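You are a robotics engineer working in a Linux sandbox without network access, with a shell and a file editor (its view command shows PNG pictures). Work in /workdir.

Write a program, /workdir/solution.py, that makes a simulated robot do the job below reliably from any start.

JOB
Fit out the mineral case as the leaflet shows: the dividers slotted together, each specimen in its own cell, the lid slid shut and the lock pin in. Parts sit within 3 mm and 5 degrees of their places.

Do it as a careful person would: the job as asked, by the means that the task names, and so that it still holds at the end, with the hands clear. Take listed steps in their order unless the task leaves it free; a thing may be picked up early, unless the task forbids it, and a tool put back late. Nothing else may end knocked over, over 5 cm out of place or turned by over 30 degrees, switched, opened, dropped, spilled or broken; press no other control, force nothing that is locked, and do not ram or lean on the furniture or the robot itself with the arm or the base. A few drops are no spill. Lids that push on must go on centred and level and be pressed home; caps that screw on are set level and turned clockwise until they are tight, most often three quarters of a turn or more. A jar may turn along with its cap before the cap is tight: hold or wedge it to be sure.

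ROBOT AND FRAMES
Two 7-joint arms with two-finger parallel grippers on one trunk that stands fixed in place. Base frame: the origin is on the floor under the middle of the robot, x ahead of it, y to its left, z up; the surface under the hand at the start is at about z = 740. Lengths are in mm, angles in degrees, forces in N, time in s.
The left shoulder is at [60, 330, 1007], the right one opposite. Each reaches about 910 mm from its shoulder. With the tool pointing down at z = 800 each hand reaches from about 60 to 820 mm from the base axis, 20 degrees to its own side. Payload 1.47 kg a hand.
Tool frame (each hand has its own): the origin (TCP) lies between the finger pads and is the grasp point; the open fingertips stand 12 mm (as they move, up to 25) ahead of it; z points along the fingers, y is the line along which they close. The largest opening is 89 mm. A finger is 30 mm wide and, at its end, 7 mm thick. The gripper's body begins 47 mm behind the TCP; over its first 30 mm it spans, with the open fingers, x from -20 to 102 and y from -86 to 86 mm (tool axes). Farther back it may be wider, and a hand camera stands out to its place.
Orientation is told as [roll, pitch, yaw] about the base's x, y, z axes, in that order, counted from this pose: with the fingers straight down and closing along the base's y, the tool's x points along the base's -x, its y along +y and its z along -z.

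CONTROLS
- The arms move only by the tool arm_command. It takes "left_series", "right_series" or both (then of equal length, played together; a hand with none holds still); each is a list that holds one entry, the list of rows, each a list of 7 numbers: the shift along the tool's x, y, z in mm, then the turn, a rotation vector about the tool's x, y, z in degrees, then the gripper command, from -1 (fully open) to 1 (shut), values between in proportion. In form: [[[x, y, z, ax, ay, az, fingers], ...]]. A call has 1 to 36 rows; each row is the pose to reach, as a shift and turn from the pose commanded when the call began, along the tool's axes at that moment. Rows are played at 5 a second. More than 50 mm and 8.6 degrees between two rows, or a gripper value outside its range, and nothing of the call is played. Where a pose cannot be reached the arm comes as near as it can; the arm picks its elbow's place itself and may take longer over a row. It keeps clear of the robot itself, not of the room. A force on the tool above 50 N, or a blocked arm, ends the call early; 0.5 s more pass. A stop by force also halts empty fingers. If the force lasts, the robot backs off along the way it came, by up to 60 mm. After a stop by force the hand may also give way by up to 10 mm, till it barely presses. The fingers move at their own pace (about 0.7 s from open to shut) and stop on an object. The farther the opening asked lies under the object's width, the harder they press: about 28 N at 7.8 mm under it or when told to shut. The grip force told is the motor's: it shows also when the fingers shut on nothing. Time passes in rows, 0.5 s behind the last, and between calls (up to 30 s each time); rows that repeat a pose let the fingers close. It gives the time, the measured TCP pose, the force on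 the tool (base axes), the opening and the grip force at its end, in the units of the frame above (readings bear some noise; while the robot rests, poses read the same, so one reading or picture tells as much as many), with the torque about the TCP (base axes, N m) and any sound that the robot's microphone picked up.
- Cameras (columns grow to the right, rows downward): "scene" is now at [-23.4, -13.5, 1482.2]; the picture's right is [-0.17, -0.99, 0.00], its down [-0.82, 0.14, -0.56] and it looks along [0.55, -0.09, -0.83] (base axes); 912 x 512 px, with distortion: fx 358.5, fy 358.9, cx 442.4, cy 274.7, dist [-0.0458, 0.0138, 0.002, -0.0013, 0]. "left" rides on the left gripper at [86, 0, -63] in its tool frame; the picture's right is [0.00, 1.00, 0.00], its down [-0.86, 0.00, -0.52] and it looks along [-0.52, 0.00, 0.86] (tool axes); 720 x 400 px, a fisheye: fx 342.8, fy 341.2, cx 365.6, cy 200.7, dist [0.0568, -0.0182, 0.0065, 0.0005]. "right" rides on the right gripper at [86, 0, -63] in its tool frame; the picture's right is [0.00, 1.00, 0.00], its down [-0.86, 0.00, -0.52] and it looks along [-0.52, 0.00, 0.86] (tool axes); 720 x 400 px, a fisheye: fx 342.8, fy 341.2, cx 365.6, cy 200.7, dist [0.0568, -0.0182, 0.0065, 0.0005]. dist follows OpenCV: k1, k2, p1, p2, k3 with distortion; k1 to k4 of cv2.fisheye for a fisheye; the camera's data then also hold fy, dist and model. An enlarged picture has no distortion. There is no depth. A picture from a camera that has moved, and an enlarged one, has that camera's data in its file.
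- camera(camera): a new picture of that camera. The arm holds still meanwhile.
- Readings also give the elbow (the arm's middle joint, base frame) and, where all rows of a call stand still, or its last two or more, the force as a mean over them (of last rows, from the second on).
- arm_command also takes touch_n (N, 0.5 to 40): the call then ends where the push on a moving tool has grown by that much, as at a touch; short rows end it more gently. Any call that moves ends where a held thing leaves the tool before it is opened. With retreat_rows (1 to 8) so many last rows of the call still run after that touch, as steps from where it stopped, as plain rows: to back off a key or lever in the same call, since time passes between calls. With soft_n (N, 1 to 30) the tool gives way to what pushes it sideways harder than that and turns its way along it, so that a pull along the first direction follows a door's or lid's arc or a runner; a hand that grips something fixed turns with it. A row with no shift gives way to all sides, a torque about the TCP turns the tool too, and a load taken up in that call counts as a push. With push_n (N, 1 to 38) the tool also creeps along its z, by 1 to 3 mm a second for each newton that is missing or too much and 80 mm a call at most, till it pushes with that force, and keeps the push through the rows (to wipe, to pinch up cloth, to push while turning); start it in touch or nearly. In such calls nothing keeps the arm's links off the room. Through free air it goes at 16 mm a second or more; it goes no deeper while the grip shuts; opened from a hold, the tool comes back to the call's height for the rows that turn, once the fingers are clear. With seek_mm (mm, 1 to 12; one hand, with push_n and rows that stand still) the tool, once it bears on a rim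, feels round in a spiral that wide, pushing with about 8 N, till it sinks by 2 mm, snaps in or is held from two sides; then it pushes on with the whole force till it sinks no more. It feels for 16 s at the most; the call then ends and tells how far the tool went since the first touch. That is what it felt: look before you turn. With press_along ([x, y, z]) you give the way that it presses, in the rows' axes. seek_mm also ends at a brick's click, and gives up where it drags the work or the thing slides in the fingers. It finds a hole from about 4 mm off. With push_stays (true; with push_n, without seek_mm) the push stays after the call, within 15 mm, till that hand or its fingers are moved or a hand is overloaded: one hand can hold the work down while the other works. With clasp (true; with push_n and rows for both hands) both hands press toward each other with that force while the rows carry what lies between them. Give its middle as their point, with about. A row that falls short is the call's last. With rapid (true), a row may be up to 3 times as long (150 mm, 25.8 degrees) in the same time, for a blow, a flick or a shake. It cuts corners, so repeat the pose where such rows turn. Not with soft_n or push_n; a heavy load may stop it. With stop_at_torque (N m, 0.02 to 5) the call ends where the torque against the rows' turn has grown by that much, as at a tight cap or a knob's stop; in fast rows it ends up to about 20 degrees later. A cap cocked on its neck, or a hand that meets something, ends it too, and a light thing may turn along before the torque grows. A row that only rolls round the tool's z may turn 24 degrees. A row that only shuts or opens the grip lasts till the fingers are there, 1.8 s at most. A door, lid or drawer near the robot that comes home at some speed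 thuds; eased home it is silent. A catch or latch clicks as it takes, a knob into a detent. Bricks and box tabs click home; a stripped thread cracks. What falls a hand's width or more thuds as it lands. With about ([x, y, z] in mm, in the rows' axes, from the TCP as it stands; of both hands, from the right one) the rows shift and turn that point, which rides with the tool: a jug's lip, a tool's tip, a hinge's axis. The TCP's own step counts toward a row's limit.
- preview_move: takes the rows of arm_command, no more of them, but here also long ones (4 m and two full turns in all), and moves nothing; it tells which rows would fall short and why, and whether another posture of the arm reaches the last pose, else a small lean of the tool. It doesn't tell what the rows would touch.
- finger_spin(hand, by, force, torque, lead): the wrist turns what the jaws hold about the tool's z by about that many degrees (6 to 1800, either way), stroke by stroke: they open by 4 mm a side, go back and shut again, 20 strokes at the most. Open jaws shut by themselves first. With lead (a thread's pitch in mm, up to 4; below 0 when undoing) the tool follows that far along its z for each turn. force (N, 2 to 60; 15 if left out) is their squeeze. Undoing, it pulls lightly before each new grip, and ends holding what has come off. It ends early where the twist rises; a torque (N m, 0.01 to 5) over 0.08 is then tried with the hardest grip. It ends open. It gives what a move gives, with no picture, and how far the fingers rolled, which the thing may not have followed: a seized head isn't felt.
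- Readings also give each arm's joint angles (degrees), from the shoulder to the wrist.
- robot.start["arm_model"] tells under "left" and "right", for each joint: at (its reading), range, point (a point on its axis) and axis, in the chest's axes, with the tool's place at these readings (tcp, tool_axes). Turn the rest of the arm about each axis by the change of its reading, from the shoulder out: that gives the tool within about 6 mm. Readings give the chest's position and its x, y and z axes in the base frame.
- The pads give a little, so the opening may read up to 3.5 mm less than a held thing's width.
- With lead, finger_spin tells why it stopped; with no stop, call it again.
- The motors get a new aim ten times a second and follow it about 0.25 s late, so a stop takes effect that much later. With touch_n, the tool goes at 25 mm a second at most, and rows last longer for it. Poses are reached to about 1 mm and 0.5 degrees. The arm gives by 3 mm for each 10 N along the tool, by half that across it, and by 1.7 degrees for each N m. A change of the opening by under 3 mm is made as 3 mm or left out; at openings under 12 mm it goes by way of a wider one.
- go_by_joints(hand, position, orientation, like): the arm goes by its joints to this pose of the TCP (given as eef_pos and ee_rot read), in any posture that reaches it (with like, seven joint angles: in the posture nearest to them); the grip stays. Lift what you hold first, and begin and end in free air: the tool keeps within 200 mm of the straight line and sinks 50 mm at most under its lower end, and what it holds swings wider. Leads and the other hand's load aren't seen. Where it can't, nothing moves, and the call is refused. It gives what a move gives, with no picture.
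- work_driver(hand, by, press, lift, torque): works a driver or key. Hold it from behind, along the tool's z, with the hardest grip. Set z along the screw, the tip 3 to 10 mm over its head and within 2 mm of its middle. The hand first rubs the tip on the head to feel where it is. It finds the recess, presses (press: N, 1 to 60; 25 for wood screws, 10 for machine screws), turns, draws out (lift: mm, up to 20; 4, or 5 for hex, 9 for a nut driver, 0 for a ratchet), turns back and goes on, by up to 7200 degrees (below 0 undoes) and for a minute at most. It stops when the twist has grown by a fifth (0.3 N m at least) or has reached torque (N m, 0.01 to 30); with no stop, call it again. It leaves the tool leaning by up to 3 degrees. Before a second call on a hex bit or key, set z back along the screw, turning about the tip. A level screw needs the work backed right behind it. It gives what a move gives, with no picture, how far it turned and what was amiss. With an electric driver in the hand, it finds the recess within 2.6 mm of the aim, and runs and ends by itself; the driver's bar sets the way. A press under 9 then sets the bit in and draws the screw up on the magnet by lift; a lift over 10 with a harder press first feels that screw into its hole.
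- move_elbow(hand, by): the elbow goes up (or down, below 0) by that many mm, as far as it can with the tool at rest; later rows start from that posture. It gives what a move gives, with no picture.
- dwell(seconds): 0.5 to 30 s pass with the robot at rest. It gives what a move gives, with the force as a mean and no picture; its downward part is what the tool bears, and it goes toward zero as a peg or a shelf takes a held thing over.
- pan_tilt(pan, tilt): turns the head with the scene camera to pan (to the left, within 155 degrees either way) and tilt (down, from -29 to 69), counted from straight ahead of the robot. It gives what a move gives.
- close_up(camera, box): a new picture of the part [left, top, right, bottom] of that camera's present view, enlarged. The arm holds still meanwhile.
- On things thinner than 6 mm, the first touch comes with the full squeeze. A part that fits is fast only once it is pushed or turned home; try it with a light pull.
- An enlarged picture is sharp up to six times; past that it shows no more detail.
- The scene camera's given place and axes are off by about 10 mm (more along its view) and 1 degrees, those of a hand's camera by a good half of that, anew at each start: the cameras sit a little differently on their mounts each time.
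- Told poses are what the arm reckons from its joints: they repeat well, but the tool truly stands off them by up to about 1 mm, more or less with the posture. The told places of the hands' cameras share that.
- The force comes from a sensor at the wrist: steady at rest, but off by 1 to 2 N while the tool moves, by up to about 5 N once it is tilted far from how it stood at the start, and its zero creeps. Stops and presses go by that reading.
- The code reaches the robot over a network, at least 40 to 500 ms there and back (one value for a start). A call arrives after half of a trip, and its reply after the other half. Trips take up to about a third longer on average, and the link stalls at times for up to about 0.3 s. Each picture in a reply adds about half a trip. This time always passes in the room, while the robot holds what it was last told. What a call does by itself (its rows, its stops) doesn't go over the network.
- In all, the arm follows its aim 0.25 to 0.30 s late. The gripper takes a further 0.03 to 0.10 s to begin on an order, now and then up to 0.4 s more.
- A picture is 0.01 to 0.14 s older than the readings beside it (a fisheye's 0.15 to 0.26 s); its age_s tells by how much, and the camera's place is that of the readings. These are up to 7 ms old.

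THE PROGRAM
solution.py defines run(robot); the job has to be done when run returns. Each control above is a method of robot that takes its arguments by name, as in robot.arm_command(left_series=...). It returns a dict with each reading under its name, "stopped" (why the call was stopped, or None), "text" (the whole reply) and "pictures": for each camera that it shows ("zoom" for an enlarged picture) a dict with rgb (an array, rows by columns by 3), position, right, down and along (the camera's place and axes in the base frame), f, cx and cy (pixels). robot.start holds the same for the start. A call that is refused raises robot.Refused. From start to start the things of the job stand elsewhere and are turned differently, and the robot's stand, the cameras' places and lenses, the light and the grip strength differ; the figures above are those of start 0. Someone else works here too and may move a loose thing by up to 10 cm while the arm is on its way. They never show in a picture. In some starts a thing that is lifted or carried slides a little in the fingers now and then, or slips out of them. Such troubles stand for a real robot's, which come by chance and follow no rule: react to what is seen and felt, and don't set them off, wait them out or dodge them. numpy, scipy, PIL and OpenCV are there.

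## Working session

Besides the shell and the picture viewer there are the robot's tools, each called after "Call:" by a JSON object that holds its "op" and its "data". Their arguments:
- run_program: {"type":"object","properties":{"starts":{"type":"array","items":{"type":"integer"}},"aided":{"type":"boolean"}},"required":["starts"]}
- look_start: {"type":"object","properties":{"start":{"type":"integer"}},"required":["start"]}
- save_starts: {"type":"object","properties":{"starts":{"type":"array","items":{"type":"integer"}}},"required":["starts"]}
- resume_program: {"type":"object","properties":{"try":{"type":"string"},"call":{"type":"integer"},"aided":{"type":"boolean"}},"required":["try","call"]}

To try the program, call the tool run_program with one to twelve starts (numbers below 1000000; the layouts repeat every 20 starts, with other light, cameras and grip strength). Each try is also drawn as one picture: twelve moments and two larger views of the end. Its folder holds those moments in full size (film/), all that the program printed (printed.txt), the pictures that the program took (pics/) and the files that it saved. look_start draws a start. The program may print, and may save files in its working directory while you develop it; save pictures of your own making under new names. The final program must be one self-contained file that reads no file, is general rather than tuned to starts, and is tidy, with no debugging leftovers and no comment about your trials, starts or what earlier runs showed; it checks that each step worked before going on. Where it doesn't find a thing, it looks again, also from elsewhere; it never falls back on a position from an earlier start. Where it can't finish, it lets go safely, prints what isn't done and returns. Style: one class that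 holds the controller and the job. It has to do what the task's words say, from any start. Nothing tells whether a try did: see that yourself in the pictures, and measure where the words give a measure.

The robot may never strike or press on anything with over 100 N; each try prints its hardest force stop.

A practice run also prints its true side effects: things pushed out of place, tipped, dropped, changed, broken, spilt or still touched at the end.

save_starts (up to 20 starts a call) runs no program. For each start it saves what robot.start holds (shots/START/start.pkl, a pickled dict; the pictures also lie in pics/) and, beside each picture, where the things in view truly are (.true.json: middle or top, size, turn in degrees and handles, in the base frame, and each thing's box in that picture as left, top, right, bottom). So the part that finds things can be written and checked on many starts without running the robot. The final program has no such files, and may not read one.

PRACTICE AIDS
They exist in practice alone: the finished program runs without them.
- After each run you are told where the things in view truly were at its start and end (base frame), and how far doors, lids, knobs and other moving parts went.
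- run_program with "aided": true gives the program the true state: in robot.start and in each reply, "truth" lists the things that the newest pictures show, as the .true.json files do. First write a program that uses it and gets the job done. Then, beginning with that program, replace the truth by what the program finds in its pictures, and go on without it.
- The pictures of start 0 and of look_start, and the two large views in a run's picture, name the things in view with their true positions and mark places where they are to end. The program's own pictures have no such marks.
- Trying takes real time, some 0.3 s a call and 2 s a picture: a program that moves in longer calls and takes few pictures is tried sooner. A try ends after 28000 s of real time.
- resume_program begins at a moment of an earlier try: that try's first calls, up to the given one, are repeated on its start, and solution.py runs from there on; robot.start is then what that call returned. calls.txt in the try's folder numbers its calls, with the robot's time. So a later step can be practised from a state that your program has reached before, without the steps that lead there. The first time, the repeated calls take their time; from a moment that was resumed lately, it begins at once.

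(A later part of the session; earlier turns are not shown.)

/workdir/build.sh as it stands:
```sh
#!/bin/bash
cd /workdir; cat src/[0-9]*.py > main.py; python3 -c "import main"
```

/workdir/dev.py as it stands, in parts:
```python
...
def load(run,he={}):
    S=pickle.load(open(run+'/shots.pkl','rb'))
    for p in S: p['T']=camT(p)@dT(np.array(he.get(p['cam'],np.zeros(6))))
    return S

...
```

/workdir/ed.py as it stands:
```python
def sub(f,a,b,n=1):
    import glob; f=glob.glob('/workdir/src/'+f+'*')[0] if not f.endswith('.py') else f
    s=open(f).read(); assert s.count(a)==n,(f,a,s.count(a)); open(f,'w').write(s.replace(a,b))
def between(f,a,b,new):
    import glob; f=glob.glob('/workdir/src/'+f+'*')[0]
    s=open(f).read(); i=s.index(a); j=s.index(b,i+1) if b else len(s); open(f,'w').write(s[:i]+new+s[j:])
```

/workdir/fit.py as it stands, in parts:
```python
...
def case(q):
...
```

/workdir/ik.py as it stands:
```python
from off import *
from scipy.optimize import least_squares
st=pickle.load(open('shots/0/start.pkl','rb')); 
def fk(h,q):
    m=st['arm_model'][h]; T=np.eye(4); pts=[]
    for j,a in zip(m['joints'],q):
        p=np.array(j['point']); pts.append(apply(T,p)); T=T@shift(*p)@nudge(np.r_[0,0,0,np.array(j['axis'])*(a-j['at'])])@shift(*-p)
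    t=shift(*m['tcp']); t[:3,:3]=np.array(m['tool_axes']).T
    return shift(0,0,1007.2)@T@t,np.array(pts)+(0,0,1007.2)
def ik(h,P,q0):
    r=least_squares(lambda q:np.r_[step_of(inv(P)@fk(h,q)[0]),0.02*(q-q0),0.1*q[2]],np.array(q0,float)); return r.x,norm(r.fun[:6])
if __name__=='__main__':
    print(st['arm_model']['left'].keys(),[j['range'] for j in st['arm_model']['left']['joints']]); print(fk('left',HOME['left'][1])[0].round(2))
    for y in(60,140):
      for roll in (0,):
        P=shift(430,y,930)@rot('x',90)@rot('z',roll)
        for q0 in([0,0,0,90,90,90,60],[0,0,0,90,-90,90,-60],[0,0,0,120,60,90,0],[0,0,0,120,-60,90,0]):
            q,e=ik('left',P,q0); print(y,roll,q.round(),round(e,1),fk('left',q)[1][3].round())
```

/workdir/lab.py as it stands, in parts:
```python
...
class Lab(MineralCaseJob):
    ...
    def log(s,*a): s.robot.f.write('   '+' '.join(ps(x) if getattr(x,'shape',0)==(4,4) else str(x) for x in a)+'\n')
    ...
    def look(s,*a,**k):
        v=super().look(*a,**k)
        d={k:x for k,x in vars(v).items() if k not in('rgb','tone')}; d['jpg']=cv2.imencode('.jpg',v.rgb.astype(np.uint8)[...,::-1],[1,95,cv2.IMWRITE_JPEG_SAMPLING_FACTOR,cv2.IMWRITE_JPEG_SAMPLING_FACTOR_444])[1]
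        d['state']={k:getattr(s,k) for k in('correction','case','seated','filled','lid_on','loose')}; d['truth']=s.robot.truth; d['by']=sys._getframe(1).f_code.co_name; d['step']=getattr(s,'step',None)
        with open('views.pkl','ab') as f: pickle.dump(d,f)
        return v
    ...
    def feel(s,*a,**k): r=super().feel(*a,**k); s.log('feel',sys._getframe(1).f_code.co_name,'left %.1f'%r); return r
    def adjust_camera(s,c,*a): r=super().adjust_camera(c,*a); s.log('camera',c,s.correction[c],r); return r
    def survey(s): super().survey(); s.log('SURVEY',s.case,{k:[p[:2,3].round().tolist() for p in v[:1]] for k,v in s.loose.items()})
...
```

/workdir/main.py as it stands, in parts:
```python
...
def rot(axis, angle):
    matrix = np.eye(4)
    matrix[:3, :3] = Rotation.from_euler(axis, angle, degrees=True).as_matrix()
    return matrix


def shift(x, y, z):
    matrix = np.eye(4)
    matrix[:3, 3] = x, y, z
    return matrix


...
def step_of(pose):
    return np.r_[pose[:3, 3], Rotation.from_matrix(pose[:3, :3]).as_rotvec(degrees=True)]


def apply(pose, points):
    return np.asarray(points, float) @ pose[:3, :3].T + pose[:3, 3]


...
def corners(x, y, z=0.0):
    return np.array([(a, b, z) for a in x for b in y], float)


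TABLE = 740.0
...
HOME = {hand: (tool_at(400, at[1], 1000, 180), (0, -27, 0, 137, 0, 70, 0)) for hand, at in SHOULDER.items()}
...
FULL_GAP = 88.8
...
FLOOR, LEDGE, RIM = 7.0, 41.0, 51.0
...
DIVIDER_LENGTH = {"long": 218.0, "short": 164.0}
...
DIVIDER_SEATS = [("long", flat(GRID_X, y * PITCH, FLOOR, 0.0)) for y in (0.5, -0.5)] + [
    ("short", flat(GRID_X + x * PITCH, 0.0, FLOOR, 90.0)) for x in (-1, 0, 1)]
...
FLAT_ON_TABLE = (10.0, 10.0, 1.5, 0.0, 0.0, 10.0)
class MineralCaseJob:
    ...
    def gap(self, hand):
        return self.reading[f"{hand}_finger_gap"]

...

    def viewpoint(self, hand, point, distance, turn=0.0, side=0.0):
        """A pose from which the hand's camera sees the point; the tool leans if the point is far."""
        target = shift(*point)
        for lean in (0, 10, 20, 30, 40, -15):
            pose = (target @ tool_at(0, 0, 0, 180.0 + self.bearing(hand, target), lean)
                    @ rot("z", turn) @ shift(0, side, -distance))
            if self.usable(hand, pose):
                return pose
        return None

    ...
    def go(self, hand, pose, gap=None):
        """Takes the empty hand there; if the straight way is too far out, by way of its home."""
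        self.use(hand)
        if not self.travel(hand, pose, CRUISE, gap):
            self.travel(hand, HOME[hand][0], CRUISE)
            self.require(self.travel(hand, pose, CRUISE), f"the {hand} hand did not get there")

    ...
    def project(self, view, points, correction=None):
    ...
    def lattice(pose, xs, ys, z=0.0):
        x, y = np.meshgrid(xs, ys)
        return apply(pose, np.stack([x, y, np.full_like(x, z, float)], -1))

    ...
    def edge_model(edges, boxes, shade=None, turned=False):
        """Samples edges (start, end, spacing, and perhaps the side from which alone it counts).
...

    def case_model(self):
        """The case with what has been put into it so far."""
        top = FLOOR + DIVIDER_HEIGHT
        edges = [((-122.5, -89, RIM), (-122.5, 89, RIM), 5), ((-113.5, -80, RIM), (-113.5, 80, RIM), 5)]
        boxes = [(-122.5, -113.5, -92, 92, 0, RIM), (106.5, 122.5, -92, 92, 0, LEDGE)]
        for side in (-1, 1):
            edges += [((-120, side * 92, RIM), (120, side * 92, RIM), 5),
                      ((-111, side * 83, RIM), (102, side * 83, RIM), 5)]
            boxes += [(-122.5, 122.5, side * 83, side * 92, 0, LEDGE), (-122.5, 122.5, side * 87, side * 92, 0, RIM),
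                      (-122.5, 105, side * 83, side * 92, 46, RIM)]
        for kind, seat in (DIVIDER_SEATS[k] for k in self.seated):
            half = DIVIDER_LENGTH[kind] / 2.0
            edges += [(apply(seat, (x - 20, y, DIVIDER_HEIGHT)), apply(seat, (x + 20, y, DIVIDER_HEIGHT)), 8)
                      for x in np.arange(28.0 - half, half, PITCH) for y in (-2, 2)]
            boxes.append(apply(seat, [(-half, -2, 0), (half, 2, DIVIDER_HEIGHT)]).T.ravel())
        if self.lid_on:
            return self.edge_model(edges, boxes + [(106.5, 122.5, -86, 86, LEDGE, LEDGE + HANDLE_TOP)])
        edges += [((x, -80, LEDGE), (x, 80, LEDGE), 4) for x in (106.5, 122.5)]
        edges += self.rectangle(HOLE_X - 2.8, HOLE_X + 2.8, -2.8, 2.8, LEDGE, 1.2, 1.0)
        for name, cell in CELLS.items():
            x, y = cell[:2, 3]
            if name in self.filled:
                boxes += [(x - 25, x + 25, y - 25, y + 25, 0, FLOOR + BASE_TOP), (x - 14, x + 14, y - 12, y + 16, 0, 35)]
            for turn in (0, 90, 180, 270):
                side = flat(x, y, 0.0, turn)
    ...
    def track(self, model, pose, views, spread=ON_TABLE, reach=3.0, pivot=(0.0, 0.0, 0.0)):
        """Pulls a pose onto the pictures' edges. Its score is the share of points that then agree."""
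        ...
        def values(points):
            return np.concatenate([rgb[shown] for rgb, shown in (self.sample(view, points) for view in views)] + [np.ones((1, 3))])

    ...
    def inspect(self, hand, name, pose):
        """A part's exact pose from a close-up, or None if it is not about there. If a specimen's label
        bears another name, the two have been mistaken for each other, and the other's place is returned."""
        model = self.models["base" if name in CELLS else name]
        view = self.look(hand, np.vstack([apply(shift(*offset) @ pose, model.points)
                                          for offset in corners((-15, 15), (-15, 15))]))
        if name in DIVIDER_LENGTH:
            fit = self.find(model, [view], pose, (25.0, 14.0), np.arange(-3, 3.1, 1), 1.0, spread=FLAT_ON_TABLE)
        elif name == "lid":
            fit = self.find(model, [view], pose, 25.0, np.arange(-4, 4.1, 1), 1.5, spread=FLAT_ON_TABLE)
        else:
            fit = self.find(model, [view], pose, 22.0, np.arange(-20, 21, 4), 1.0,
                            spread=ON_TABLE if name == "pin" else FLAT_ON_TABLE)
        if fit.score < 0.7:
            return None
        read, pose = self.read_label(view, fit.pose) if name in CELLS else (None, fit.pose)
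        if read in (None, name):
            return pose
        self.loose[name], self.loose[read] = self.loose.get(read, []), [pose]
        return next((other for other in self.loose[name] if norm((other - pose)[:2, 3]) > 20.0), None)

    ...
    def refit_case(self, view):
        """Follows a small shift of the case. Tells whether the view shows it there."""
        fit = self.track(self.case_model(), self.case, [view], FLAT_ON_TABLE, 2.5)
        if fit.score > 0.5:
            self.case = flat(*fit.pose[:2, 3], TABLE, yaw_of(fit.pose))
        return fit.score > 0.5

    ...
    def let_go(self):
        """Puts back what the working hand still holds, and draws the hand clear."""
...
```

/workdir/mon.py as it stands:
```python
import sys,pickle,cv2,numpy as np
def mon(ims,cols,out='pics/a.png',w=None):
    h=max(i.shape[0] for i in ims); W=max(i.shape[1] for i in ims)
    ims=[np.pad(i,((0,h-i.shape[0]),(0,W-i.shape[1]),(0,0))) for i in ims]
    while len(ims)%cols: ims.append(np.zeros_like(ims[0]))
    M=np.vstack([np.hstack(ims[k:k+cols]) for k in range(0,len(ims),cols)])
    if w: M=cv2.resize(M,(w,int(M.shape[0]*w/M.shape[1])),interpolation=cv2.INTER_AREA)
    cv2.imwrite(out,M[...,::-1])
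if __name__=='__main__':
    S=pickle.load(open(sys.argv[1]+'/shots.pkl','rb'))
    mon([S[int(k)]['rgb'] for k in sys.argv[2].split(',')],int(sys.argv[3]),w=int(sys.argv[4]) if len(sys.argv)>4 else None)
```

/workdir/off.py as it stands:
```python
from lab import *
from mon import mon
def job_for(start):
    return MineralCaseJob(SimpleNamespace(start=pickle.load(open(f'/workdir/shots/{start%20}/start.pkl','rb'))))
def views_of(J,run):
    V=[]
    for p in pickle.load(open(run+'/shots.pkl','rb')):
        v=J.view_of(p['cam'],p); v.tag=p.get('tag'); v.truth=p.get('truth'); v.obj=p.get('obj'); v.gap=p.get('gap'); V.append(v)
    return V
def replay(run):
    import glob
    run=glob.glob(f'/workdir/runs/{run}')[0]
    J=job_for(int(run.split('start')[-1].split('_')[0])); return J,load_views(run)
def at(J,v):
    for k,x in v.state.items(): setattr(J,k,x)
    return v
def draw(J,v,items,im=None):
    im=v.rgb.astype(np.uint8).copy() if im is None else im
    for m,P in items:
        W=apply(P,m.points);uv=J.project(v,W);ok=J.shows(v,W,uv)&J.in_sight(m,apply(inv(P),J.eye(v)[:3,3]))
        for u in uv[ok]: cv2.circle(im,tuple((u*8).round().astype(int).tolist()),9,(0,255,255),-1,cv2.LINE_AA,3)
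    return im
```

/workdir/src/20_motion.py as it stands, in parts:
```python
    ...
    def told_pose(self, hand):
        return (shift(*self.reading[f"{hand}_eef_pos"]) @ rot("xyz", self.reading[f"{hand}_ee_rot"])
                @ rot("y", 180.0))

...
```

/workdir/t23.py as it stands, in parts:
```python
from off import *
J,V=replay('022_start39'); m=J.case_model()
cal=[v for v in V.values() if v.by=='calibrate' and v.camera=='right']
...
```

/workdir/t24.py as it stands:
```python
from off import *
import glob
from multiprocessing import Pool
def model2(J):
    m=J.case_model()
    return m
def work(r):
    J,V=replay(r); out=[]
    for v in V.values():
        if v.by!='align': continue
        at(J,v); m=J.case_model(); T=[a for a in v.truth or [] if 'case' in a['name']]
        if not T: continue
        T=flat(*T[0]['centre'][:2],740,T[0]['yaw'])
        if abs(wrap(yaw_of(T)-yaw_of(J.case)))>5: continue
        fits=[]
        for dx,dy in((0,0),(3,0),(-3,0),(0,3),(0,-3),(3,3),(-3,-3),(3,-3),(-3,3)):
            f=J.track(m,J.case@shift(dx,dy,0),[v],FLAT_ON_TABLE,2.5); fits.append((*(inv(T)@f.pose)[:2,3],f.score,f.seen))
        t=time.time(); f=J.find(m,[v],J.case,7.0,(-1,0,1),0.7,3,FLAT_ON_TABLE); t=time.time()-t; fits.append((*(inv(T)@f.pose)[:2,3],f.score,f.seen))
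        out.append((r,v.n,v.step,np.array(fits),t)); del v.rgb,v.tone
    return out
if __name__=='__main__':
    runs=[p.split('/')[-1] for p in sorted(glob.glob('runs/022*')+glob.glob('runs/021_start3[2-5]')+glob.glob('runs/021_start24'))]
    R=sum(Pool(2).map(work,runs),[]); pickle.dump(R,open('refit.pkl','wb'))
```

```bash
cd /workdir; cat > t25.py <<'E'
from off import *
ims=[]
for r,n,dx in(('022_start39',68,-3),('021_start33',83,0)):
    J,V=replay(r); v=at(J,V[n]); m=J.case_model(); f=J.track(m,J.case@shift(dx,0,0),[v],FLAT_ON_TABLE,2.5)
    im=v.rgb.astype(np.uint8).copy(); print(im.shape)
    def line(a,b,c):
        for u in J.project(v,apply(f.pose,np.linspace(a,b,4))): cv2.circle(im,tuple((u*8).round().astype(int).tolist()),9,c,-1,cv2.LINE_AA,3)
    for x in(-122.5,-117.5,-113.5): line((x,-60,51),(x,60,51),(0,255,255))
    for s in(-1,1):
        for y in(83,87,92): line((-100,s*y,51),(60,s*y,51),(0,255,255))
        for x in(-57.5,-3.5,50.5):
            for e in(-2.35,2.35): line((x+e,s*79,8),(x+e,s*79,22),(255,0,255))
    ims.append(im)
mon(ims,2)
E
python3 t25.py
```

```text
(720, 720, 3)
(720, 720, 3)
```

View /workdir/pics/a.png

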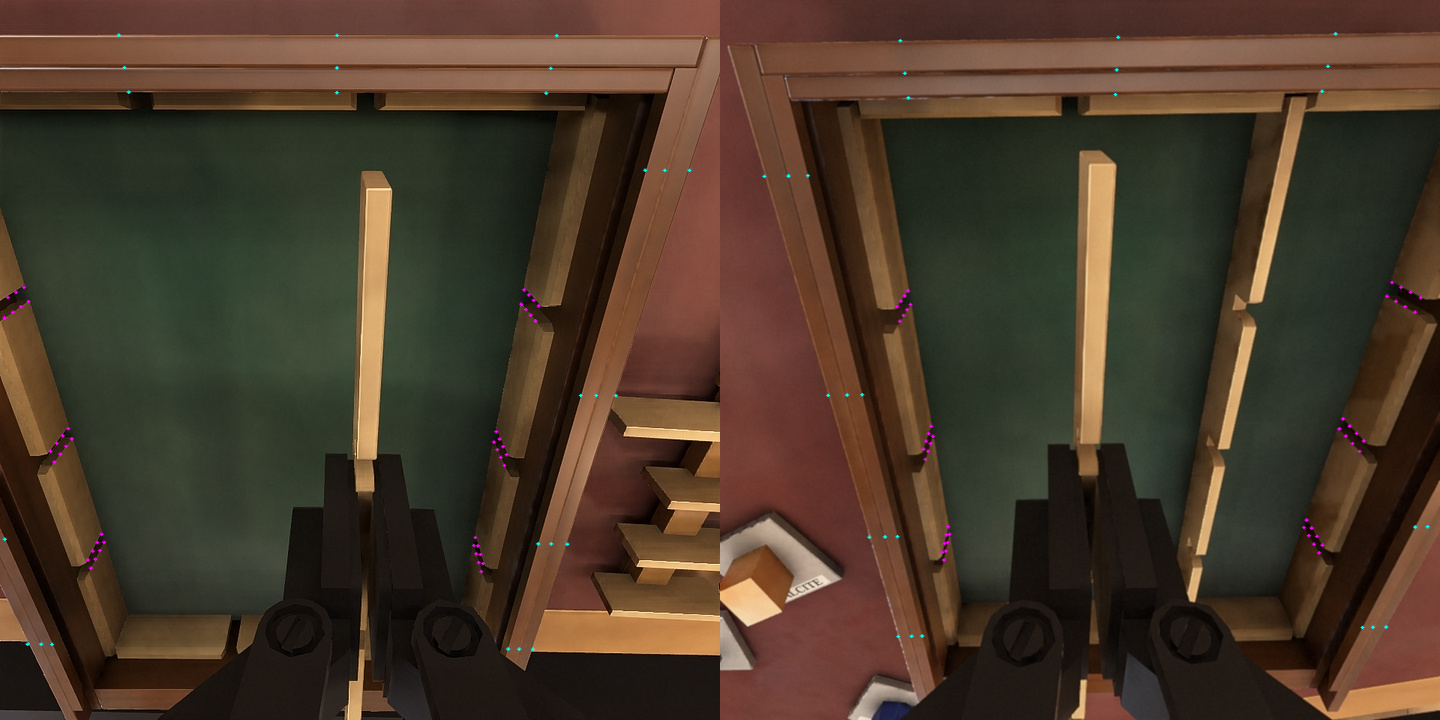

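```bash
cd /workdir; python3 - <<'E'
from ed import *
sub('40','''    def case_model(self):
        """The case with what has been put into it so far."""
''','''    def case_model(self, fine=False):
        """The case with what has been put into it so far; the fine one also has what shows only from near."""
''')
sub('40','''        if self.lid_on:
            return self.edge_model(edges, boxes + [(106.5''','''        if fine:
            edges += [((-117.5, -85, RIM), (-117.5, 85, RIM), 5)]
            edges += [((-115, y, RIM), (102, y, RIM), 5) for y in (-87, 87)]
            for number, (kind, seat) in enumerate(DIVIDER_SEATS):
                edges += [(apply(seat, (x, y, 1)), apply(seat, (x, y, 14)), 1.0)
                          for x in np.array([-1, 1]) * (DIVIDER_LENGTH[kind] / 2.0 - 3.0) for y in (-2.35, 2.35)
                          if number not in self.seated]
        if self.lid_on:
            return self.edge_model(edges, boxes + [(106.5''')
E
./build.sh; sed -i 's/m=J.case_model(); T=/m=J.case_model(True); T=/; s/((0,0),(3,0),(-3,0),(0,3),(0,-3),(3,3),(-3,-3),(3,-3),(-3,3))/((0,0),(3.5,0),(-3.5,0),(0,3.5),(0,-3.5),(3.5,3.5),(-3.5,-3.5),(3.5,-3.5),(-3.5,3.5))/; s/^        t=time.time(); f=J.find.*/        t=0/' t24.py; cp refit.pkl refit0.pkl; time python3 t24.py; cat > t26.py <<'E'
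import pickle,numpy as np
np.set_printoptions(suppress=True,precision=2,linewidth=200)
for f in('refit0.pkl','refit.pkl'):
  R=pickle.load(open(f,'rb')); M=[]
  for r,n,st,F,t in R:
    F=F[:9]; right=F[0] if r!='022_start39' else F[np.abs(F[:,:2]-(-1,.3)).sum(1).argmin()]
    d=np.linalg.norm(F[:,:2]-right[:2],axis=1); w=F[d>1]
    if len(w): M.append((right[2]-w[:,2].max(),right[2],r,n,st[1]))
  M.sort(); print(f,[(round(a,2),round(b,2),*c) for a,b,*c in M[:9]], np.percentile([m[1] for m in M],[0,5,50]),np.percentile([m[0] for m in M],[0,5,50]))
E
python3 t26.py
```

```text
refit0.pkl [(np.float64(-0.1), np.float64(0.77), '022_start39', 68, (0,)), (np.float64(-0.09), np.float64(0.82), '021_start33', 68, (0,)), (np.float64(-0.03), np.float64(0.77), '022_start39', 160, (1,)), (np.float64(-0.01), np.float64(0.88), '022_start39', 79, (0,)), (np.float64(-0.0), np.float64(0.9), '021_start33', 83, (1,)), (np.float64(0.0), np.float64(0.7), '022_start30', 437, ('amethyst',)), (np.float64(0.0), np.float64(0.88), '021_start34', 84, (1,)), (np.float64(0.01), np.float64(0.9), '021_start33', 113, (1,)), (np.float64(0.02), np.float64(0.89), '022_start39', 90, (0,))] [0.65 0.74 0.84] [-0.1   0.02  0.14]
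refit.pkl [(np.float64(0.01), np.float64(0.73), '022_start22', 68, (0,)), (np.float64(0.01), np.float64(0.69), '021_start33', 516, ('amazonite',)), (np.float64(0.03), np.float64(0.7), '022_start36', 427, ('galena',)), (np.float64(0.03), np.float64(0.65), '022_start22', 429, ('rhodonite',)), (np.float64(0.04), np.float64(0.76), '021_start24', 321, ('amethyst',)), (np.float64(0.04), np.float64(0.73), '022_start37', 415, ('amazonite',)), (np.float64(0.05), np.float64(0.73), '021_start34', 266, ('garnet',)), (np.float64(0.05), np.float64(0.75), '021_start33', 199, ('pyrite',)), (np.float64(0.05), np.float64(0.74), '022_start29', 213, ('garnet',))] [0.65 0.73 0.83] [0.01 0.06 0.15]
real	0m36.294s
user	1m9.107s
sys	0m0.630s
```

```bash
cd /workdir; python3 - <<'E'
from ed import *
sub('70','''        fit = self.track(self.case_model(), self.case, [view], FLAT_ON_TABLE, 2.5)
''','''        model = self.case_model(True)
        fit = max((self.track(model, self.case @ shift(*start), [view], FLAT_ON_TABLE, 2.5)
                   for start in corners((0, -3.5, 3.5), (0, -3.5, 3.5))),
                  key=lambda fit: fit.score - 0.005 * norm((fit.pose - self.case)[:2, 3]))
''')
sub('60','''        if fit.score < 0.7:
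            return None
        read''','''        if fit.score < (0.8 if name == "long" else 0.7):
            return None
        read''')
sub('ik.py',"for j,a in zip(m['joints'],q):","for j,a in zip([dict(point=p,axis=x,at=t) for p,x,t in zip(m['point'],m['axis'],m['at'])],q):")
E
./build.sh
python3 - <<'E'
from ik import *
print(fk('left',HOME['left'][1])[0].round(2))
for x,y,z in((430,60,930),(430,160,930),(430,60,980),(500,60,950)):
  for name,roll in(('fwd',0),('down',-90)):
    P=shift(x,y,z)@rot('x',90)@rot('z',roll)
    for q0 in([0,0,0,90,90,90,60],[0,0,0,90,-90,90,-60]):
        q,e=ik('left',P,q0); print(x,y,z,name,P[:3,0].round(),q.round(),round(e,1),'elbow',fk('left',q)[1][3].round(),'wrist',fk('left',q)[1][5].round())
E
```

```text
[[   1.     -0.     -0.    398.12]
 [  -0.     -1.      0.    330.07]
 [  -0.     -0.     -1.   1000.95]
 [   0.      0.      0.      1.  ]]
430 60 930 fwd [1. 0. 0.] [  4.  15.   0. 141.  94.  88. -65.] 0.1 elbow [ 185.  322. 1277.] wrist [398. 307. 999.]
430 60 930 fwd [1. 0. 0.] [179. -35.   6. 261. -90.  85. -44.] 0.1 elbow [ 186.  337. 1277.] wrist [375. 307. 983.]
430 60 930 down [ 0. -0. -1.] [  4.  15.   0. 140.  94.  88.  25.] 0.0 elbow [ 185.  322. 1277.] wrist [398. 307. 999.]
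430 60 930 down [ 0. -0. -1.] [   4.   15.   -1.  141. -266.   88.   25.] 0.1 elbow [ 185.  321. 1277.] wrist [398. 307. 999.]
430 160 930 fwd [1. 0. 0.] [-13.  16.  -0. 139.  78.  96. -65.] 0.1 elbow [ 187.  358. 1275.] wrist [398. 407. 999.]
430 160 930 fwd [1. 0. 0.] [ 162.  -36.    5.  262. -102.   98.  -44.] 0.1 elbow [ 182.  375. 1275.] wrist [375. 407. 983.]
430 160 930 down [ 0. -0. -1.] [-12.  16.  -0. 139.  78.  96.  25.] 0.0 elbow [ 187.  358. 1275.] wrist [398. 407. 999.]
430 160 930 down [ 0. -0. -1.] [ -11.   16.   -1.  139. -281.   96.   25.] 0.1 elbow [ 187.  357. 1275.] wrist [398. 407. 999.]
430 60 980 fwd [1. 0. 0.] [  4.   6.   0. 142.  93.  88. -58.] 0.1 elbow [ 142.  324. 1293.] wrist [ 390.  307. 1045.]
430 60 980 fwd [1. 0. 0.] [179. -26.   6. 259. -89.  85. -37.] 0.1 elbow [ 143.  337. 1293.] wrist [ 369.  307. 1026.]
430 60 980 down [ 0. -0. -1.] [  4.   6.   0. 142.  93.  88.  32.] 0.0 elbow [ 143.  324. 1293.] wrist [ 390.  307. 1044.]
430 60 980 down [ 0. -0. -1.] [   4.    6.   -0.  142. -267.   88.   32.] 0.1 elbow [ 142.  324. 1293.] wrist [ 390.  307. 1044.]
500 60 950 fwd [1. 0. 0.] [  3.  21.   0. 127.  93.  88. -58.] 0.1 elbow [ 212.  321. 1263.] wrist [ 460.  307. 1015.]
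500 60 950 fwd [1. 0. 0.] [180. -41.   5. 274. -91.  85. -37.] 0.1 elbow [ 213.  336. 1263.] wrist [439. 307. 996.]
500 60 950 down [ 0. -0. -1.] [  3.  21.   0. 127.  93.  88.  32.] 0.0 elbow [ 212.  321. 1263.] wrist [ 460.  307. 1014.]
500 60 950 down [ 0. -0. -1.] [   4.   21.   -1.  127. -267.   89.   32.] 0.1 elbow [ 212.  320. 1263.] wrist [ 459.  307. 1014.]
```

```bash
cd /workdir; python3 - <<'E'
from ed import *
sub('25','''    def viewpoint(self, hand, point, distance, turn=0.0, side=0.0):''','''    def viewpoint(self, hand, point, distance, turn=0.0, side=0.0, back=0.0):''')
sub('25','''shift(0, side, -distance))''','''shift(back, side, -distance))''')
sub('50','''    def adjust_camera(''','''    def views_round(self, hand, point):
        """Close-ups from four sides of the table round this point."""
        views = []
        for turn in (135, 45, -45, -135):
            if (pose := self.viewpoint(hand, point, 190.0, turn, back=50.0)) is not None:
                self.go(hand, pose, FULL_GAP)
                views.append(self.look(hand, self.lattice(shift(*point), *[np.linspace(-170, 170, 3)] * 2).reshape(-1, 3), 0.0))
        return views

    def adjust_camera(''')
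E
./build.sh
cat > drop.py <<'E'
from lab import *
class Drop(Lab):
    """opens the fingers part way through a carry"""
    drop_at=None
    def carry(s,hand,pose):
        if s.armed(hand): s.drop_at=s.rng.uniform(*s.window)
        return super().carry(hand,pose)
    def armed(s,hand): return False
    window=(0,1)
    def play(s,hand,poses,gap=None,**o):
        if s.drop_at is None: return super().play(hand,poses,gap,**o)
        k=int(s.drop_at*len(poses)) if s.drop_at<1 else int(s.drop_at); s.drop_at=None
        k=min(k,len(poses)-1); batch=(poses+[poses[-1]]*5)[:k+5][:36]; org=inv(s.aim[hand]); f=1-2*(s.gap(hand)+12)/FULL_GAP
        rows=[[*map(float,step_of(org@p)),1.0 if i<k else f] for i,p in enumerate(batch)]
        s.log('DROP at row',k,'of',len(poses),batch[k]); s.dropped=batch[k]
        s.robot.arm_command(**{hand+'_series':[rows]})
        s.reading=s.robot.arm_command(**{hand+'_series':[[[0,0,0,0,0,0,1.0]]*4]}); s.reading['stopped']='the held thing left the tool'; s.aim[hand]=s.told_pose(hand); return False
class Collect(Drop):
    def __init__(s,robot,mode):
        super().__init__(robot); s.rng=np.random.default_rng(int(robot.start['right_eef_pos'][0]*10)); s.mode=mode; s.want=False
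    def armed(s,hand): w=s.want and s.load is not None; s.want=False; return w
    def attempt(s,step,*a):
        n=step.__name__
        if s.mode=='div' and n not in('prepare','seat_divider'): return False
        p={'seat_divider':0.8 if s.mode=='div' else 0,'place_specimen':0.75,'slide_lid':1,'lock_lid':0}.get(n,0)
        if s.rng.uniform()>=p: return super().attempt(step,*a)
        s.step=(n,a); s.want=True; s.dropped=None; s.log('===== drop',n,a,s.robot.n)
        try: step(*a)
        except RuntimeError as e:
            hand=s.active; s.let_go()
            if s.dropped is not None: s.views_round(hand,(*(s.dropped[:2,3]+s.rng.normal(0,25,2)),TABLE))
            if n=='place_specimen': s.loose.pop(a[0],None)
        return n!='slide_lid'
E
cat > solution.py <<'E'
import sys; sys.path.insert(0,'/workdir')
from drop import Collect
def run(robot): Collect(robot,'div').run()
E
python3 -c "import solution"
```

```text
(no output)
```

Call:
{"op": "run_program", "data": {"starts": [1,3,5,8,12,19], "aided": true}}

```text
start 1: the program ran to its end; ended at 321 s after 182 calls; force stops 0; side effects: none; picture: runs/023_start1/film.png
truly, at the start (base frame, mm): mineral case middle [599.0, -158.0, 765.0], turned -90.0 degrees; short divider middle [432.0, -458.0, 757.0], turned -98.0 degrees; short divider middle [462.0, -462.0, 757.0], turned -98.0 degrees; short divider middle [491.0, -466.0, 757.0], turned -98.0 degrees; long divider middle [521.0, -470.0, 757.0], turned -98.0 degrees; long divider middle [551.0, -474.0, 757.0], turned -98.0 degrees; pyrite specimen middle [580.0, 182.0, 755.0], turned 171.0 degrees; malachite specimen middle [455.0, -101.0, 755.0], turned 5.0 degrees; quartz specimen middle [615.0, 313.0, 755.0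], turned -125.0 degrees; garnet specimen middle [774.0, -192.0, 753.0], turned -96.0 degrees; lapis specimen middle [777.0, -111.0, 754.0], turned 152.0 degrees; calcite specimen middle [673.0, 98.0, 753.0], turned -115.0 degrees; obsidian specimen middle [473.0, 194.0, 755.0], turned 81.0 degrees; sulphur specimen middle [433.0, -3.0, 755.0], turned -51.0 degrees; amethyst specimen middle [735.0, 324.0, 755.0], turned -173.0 degrees; galena specimen middle [750.0, 2.0, 754.0], turned -167.0 degrees
truly, at the end (base frame, mm): mineral case middle [599.0, -158.0, 765.0], turned -90.0 degrees; short divider middle [420.0, -453.0, 755.0], turned -97.0 degrees; short divider middle [474.0, -367.0, 755.0], turned -75.0 degrees; short divider middle [552.0, -203.0, 778.0], turned -39.0 degrees; long divider middle [517.0, -470.0, 757.0], turned -98.0 degrees; long divider middle [493.0, -416.0, 755.0], turned -93.0 degrees; pyrite specimen middle [580.0, 182.0, 755.0], turned 171.0 degrees; malachite specimen middle [455.0, -101.0, 755.0], turned 5.0 degrees; quartz specimen middle [615.0, 313.0, 755.0], turned -125.0 degrees; garnet specimen middle [774.0, -192.0, 753.0], turned -96.0 degrees; lapis specimen middle [777.0, -111.0, 754.0], turned 152.0 degrees; calcite specimen middle [673.0, 98.0, 753.0], turned -115.0 degrees; obsidian specimen middle [473.0, 194.0, 755.0], turned 81.0 degrees; sulphur specimen middle [433.0, -3.0, 755.0], turned -51.0 degrees; amethyst specimen middle [735.0, 324.0, 755.0], turned -173.0 degrees; galena specimen middle [750.0, 2.0, 754.0], turned -167.0 degrees
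Not done: pyrite, malachite, quartz, garnet, lapis, calcite, obsidian, sulphur, amethyst, galena, rhodonite, amazonite, the lid, the pin

start 3: the program ran to its end; ended at 316 s after 176 calls; force stops 0; side effects: none; picture: runs/023_start3/film.png
truly, at the start (base frame, mm): mineral case middle [434.0, -239.0, 765.0], turned -85.0 degrees; short divider middle [286.0, -504.0, 757.0], turned -94.0 degrees; short divider middle [315.0, -506.0, 757.0], turned -94.0 degrees; short divider middle [345.0, -508.0, 757.0], turned -94.0 degrees; long divider middle [375.0, -510.0, 757.0], turned -94.0 degrees; long divider middle [405.0, -512.0, 757.0], turned -94.0 degrees; pyrite specimen middle [467.0, 301.0, 755.0], turned -165.0 degrees; malachite specimen middle [263.0, 127.0, 755.0], turned 16.0 degrees; quartz specimen middle [550.0, 30.0, 755.0], turned -98.0 degrees; garnet specimen middle [586.0, -355.0, 753.0], turned -75.0 degrees; lapis specimen middle [270.0, -162.0, 754.0], turned 93.0 degrees; calcite specimen middle [440.0, 2.0, 753.0], turned -67.0 degrees; obsidian specimen middle [357.0, 105.0, 755.0], turned -49.0 degrees; sulphur specimen middle [334.0, -50.0, 755.0], turned -81.0 degrees; amethyst specimen middle [264.0, 43.0, 755.0], turned -28.0 degrees; galena specimen middle [538.0, 211.0, 754.0], turned 28.0 degrees
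truly, at the end (base frame, mm): mineral case middle [434.0, -239.0, 765.0], turned -85.0 degrees; short divider middle [404.0, -309.0, 776.0], turned 4.0 degrees; short divider middle [331.0, -459.0, 762.0], turned -77.0 degrees; short divider middle [367.0, -425.0, 754.0], turned -63.0 degrees; long divider middle [361.0, -401.0, 745.0], turned 6.0 degrees; long divider middle [406.0, -381.0, 742.0], turned 8.0 degrees; pyrite specimen middle [467.0, 301.0, 755.0], turned -165.0 degrees; malachite specimen middle [263.0, 127.0, 755.0], turned 16.0 degrees; quartz specimen middle [550.0, 30.0, 755.0], turned -98.0 degrees; garnet specimen middle [586.0, -355.0, 753.0], turned -75.0 degrees; lapis specimen middle [270.0, -162.0, 754.0], turned 93.0 degrees; calcite specimen middle [440.0, 2.0, 753.0], turned -67.0 degrees; obsidian specimen middle [357.0, 105.0, 755.0], turned -49.0 degrees; sulphur specimen middle [334.0, -50.0, 755.0], turned -81.0 degrees; amethyst specimen middle [264.0, 43.0, 755.0], turned -28.0 degrees; galena specimen middle [538.0, 211.0, 754.0], turned 28.0 degrees
Not done: pyrite, malachite, quartz, garnet, lapis, calcite, obsidian, sulphur, amethyst, galena, rhodonite, amazonite, the lid, the pin

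start 5: the program ran to its end; ended at 898 s after 451 calls; force stops 0; side effects: none; picture: runs/023_start5/film.png
truly, at the start (base frame, mm): mineral case middle [495.0, -158.0, 765.0], turned -90.0 degrees; short divider middle [340.0, -445.0, 757.0], turned -90.0 degrees; short divider middle [370.0, -445.0, 757.0], turned -90.0 degrees; short divider middle [400.0, -445.0, 757.0], turned -90.0 degrees; long divider middle [430.0, -445.0, 757.0], turned -90.0 degrees; long divider middle [460.0, -445.0, 757.0], turned -90.0 degrees; pyrite specimen middle [460.0, 305.0, 755.0], turned -23.0 degrees; malachite specimen middle [637.0, 327.0, 755.0], turned 160.0 degrees; quartz specimen middle [585.0, 217.0, 755.0], turned -55.0 degrees; garnet specimen middle [339.0, -52.0, 753.0], turned -101.0 degrees; lapis specimen middle [504.0, 65.0, 754.0], turned -87.0 degrees; calcite specimen middle [582.0, 128.0, 753.0], turned -125.0 degrees; obsidian specimen middle [363.0, 296.0, 755.0], turned 169.0 degrees; sulphur specimen middle [343.0, 95.0, 755.0], turned -174.0 degrees; amethyst specimen middle [470.0, 224.0, 755.0], turned -56.0 degrees; galena specimen middle [632.0, -140.0, 754.0], turned 172.0 degrees
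truly, at the end (base frame, mm): mineral case middle [503.0, -146.0, 765.0], turned -94.0 degrees; short divider middle [340.0, -445.0, 757.0], turned -90.0 degrees; short divider middle [370.0, -445.0, 757.0], turned -90.0 degrees; short divider middle [400.0, -445.0, 757.0], turned -90.0 degrees; long divider middle [437.0, -444.0, 755.0], turned -90.0 degrees; long divider middle [458.0, -222.0, 777.0], turned 45.0 degrees; pyrite specimen middle [460.0, 305.0, 755.0], turned -23.0 degrees; malachite specimen middle [637.0, 327.0, 755.0], turned 160.0 degrees; quartz specimen middle [585.0, 217.0, 755.0], turned -55.0 degrees; garnet specimen middle [339.0, -52.0, 753.0], turned -101.0 degrees; lapis specimen middle [504.0, 65.0, 754.0], turned -87.0 degrees; calcite specimen middle [582.0, 128.0, 753.0], turned -125.0 degrees; obsidian specimen middle [363.0, 296.0, 755.0], turned 169.0 degrees; sulphur specimen middle [343.0, 95.0, 755.0], turned -174.0 degrees; amethyst specimen middle [470.0, 224.0, 755.0], turned -56.0 degrees; galena specimen middle [632.0, -140.0, 754.0], turned 172.0 degrees
seat_divider(1,): it does not go into its slots.
seat_divider(1,): it is nowhere to be seen within reach.
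seat_divider(1,): it is nowhere to be seen within reach.
seat_divider(1,): it is nowhere to be seen within reach.
seat_divider(1,): it is nowhere to be seen within reach.
Not done: divider 2, divider 3, divider 4, divider 5, pyrite, malachite, quartz, garnet, lapis, calcite, obsidian, sulphur, amethyst, galena, rhodonite, amazonite, the lid, the pin

start 8: the program ran to its end; ended at 252 s after 148 calls; force stops 0; side effects: none; picture: runs/023_start8/film.png
truly, at the start (base frame, mm): mineral case middle [536.0, -159.0, 765.0], turned -87.0 degrees; short divider middle [390.0, -427.0, 757.0], turned -103.0 degrees; short divider middle [419.0, -434.0, 757.0], turned -103.0 degrees; short divider middle [448.0, -441.0, 757.0], turned -103.0 degrees; long divider middle [477.0, -447.0, 757.0], turned -103.0 degrees; long divider middle [507.0, -454.0, 757.0], turned -103.0 degrees; pyrite specimen middle [427.0, 339.0, 755.0], turned 51.0 degrees; malachite specimen middle [670.0, 235.0, 755.0], turned -96.0 degrees; quartz specimen middle [656.0, 312.0, 755.0], turned 118.0 degrees; garnet specimen middle [696.0, -135.0, 753.0], turned -154.0 degrees; lapis specimen middle [389.0, -33.0, 754.0], turned 174.0 degrees; calcite specimen middle [675.0, 22.0, 753.0], turned -66.0 degrees; obsidian specimen middle [560.0, 83.0, 755.0], turned -103.0 degrees; sulphur specimen middle [393.0, 231.0, 755.0], turned -100.0 degrees; amethyst specimen middle [469.0, 130.0, 755.0], turned -30.0 degrees; galena specimen middle [491.0, 215.0, 754.0], turned -135.0 degrees
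truly, at the end (base frame, mm): mineral case middle [536.0, -159.0, 765.0], turned -87.0 degrees; short divider middle [386.0, -426.0, 757.0], turned -103.0 degrees; short divider middle [522.0, -211.0, 781.0], turned 2.0 degrees; short divider middle [445.0, -441.0, 757.0], turned -103.0 degrees; long divider middle [474.0, -447.0, 757.0], turned -103.0 degrees; long divider middle [488.0, -235.0, 777.0], turned 62.0 degrees; pyrite specimen middle [427.0, 339.0, 755.0], turned 51.0 degrees; malachite specimen middle [670.0, 235.0, 755.0], turned -96.0 degrees; quartz specimen middle [656.0, 312.0, 755.0], turned 118.0 degrees; garnet specimen middle [696.0, -135.0, 753.0], turned -154.0 degrees; lapis specimen middle [389.0, -33.0, 754.0], turned 174.0 degrees; calcite specimen middle [675.0, 22.0, 753.0], turned -66.0 degrees; obsidian specimen middle [560.0, 83.0, 755.0], turned -103.0 degrees; sulphur specimen middle [393.0, 231.0, 755.0], turned -100.0 degrees; amethyst specimen middle [469.0, 130.0, 755.0], turned -30.0 degrees; galena specimen middle [491.0, 215.0, 754.0], turned -135.0 degrees
Not done: pyrite, malachite, quartz, garnet, lapis, calcite, obsidian, sulphur, amethyst, galena, rhodonite, amazonite, the lid, the pin

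start 12: the program ran to its end; ended at 850 s after 375 calls; force stops 0; side effects: none; picture: runs/023_start12/film.png
truly, at the start (base frame, mm): mineral case middle [542.0, -240.0, 765.0], turned -177.0 degrees; short divider middle [322.0, -477.0, 757.0], turned -88.0 degrees; short divider middle [352.0, -476.0, 757.0], turned -88.0 degrees; short divider middle [382.0, -475.0, 757.0], turned -88.0 degrees; long divider middle [412.0, -474.0, 757.0], turned -88.0 degrees; long divider middle [442.0, -473.0, 757.0], turned -88.0 degrees; pyrite specimen middle [498.0, 58.0, 755.0], turned -71.0 degrees; malachite specimen middle [324.0, 130.0, 755.0], turned 50.0 degrees; quartz specimen middle [422.0, 38.0, 755.0], turned -101.0 degrees; garnet specimen middle [528.0, -100.0, 753.0], turned -8.0 degrees; lapis specimen middle [443.0, 235.0, 754.0], turned -60.0 degrees; calcite specimen middle [604.0, 24.0, 753.0], turned -109.0 degrees; obsidian specimen middle [321.0, 49.0, 755.0], turned 162.0 degrees; sulphur specimen middle [365.0, -119.0, 755.0], turned 178.0 degrees; amethyst specimen middle [457.0, 152.0, 755.0], turned -46.0 degrees; galena specimen middle [581.0, 166.0, 754.0], turned 161.0 degrees
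truly, at the end (base frame, mm): 
seat_divider(4,): it does not go into its slots.
seat_divider(4,): it does not go into its slots.
seat_divider(4,): it does not go into its slots.
seat_divider(4,): it does not go into its slots.
seat_divider(4,): it does not go into its slots.
Not done: divider 5, pyrite, malachite, quartz, garnet, lapis, calcite, obsidian, sulphur, amethyst, galena, rhodonite, amazonite, the lid, the pin

start 19: the program ran to its end; ended at 318 s after 176 calls; force stops 0; side effects: none; picture: runs/023_start19/film.png
truly, at the start (base frame, mm): mineral case middle [364.0, -158.0, 765.0], turned -179.0 degrees; short divider middle [291.0, -377.0, 757.0], turned -92.0 degrees; short divider middle [321.0, -378.0, 757.0], turned -92.0 degrees; short divider middle [351.0, -379.0, 757.0], turned -92.0 degrees; long divider middle [381.0, -380.0, 757.0], turned -92.0 degrees; long divider middle [411.0, -381.0, 757.0], turned -92.0 degrees; pyrite specimen middle [465.0, 319.0, 755.0], turned -101.0 degrees; malachite specimen middle [442.0, 232.0, 755.0], turned 40.0 degrees; quartz specimen middle [320.0, 224.0, 755.0], turned -126.0 degrees; garnet specimen middle [518.0, -3.0, 753.0], turned -108.0 degrees; lapis specimen middle [615.0, -9.0, 754.0], turned 78.0 degrees; calcite specimen middle [420.0, 48.0, 753.0], turned -114.0 degrees; obsidian specimen middle [371.0, 415.0, 755.0], turned 64.0 degrees; sulphur specimen middle [345.0, 133.0, 755.0], turned 107.0 degrees; amethyst specimen middle [570.0, 341.0, 755.0], turned -147.0 degrees; galena specimen middle [336.0, 17.0, 754.0], turned 51.0 degrees
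truly, at the end (base frame, mm): mineral case middle [364.0, -158.0, 765.0], turned -179.0 degrees; short divider middle [275.0, -271.0, 746.0], turned -14.0 degrees; short divider middle [421.0, -192.0, 776.0], turned 82.0 degrees; short divider middle [310.0, -317.0, 761.0], turned -32.0 degrees; long divider middle [386.0, -339.0, 776.0], turned -77.0 degrees; long divider middle [415.0, -342.0, 769.0], turned -75.0 degrees; pyrite specimen middle [465.0, 319.0, 755.0], turned -101.0 degrees; malachite specimen middle [442.0, 232.0, 755.0], turned 40.0 degrees; quartz specimen middle [320.0, 224.0, 755.0], turned -126.0 degrees; garnet specimen middle [518.0, -3.0, 753.0], turned -108.0 degrees; lapis specimen middle [615.0, -9.0, 754.0], turned 78.0 degrees; calcite specimen middle [420.0, 48.0, 753.0], turned -114.0 degrees; obsidian specimen middle [371.0, 415.0, 755.0], turned 64.0 degrees; sulphur specimen middle [345.0, 133.0, 755.0], turned 107.0 degrees; amethyst specimen middle [570.0, 341.0, 755.0], turned -147.0 degrees; galena specimen middle [336.0, 17.0, 754.0], turned 51.0 degrees
Not done: pyrite, malachite, quartz, garnet, lapis, calcite, obsidian, sulphur, amethyst, galena, rhodonite, amazonite, the lid, the pin
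```

```bash
cd /workdir; cat > dsets.py <<'E'
from off import *
import glob
def sets(pat):
    for r in sorted(glob.glob('/workdir/runs/'+pat)):
        r=r.split('/')[-1]; J,V=replay(r); cur=[]
        for v in list(V.values())+[SimpleNamespace(by='')]:
            if v.by=='views_round': cur.append(v)
            elif cur: at(J,cur[0]); yield r,J,cur; cur=[]
if __name__=='__main__':
    ims=[]
    for r,J,vs in sets(sys.argv[1]):
        im=cv2.resize(vs[min(1,len(vs)-1)].rgb.astype(np.uint8),(360,300),interpolation=cv2.INTER_AREA); cv2.putText(im,'%s %d %d'%(r[9:],vs[0].n,len(vs)),(3,15),0,.5,(255,255,0)); ims.append(im)
    print(len(ims),vs[0].rgb.shape); mon(ims[:25],5)
E
python3 dsets.py '023*'
```

```text
23 (720, 720, 3)
```

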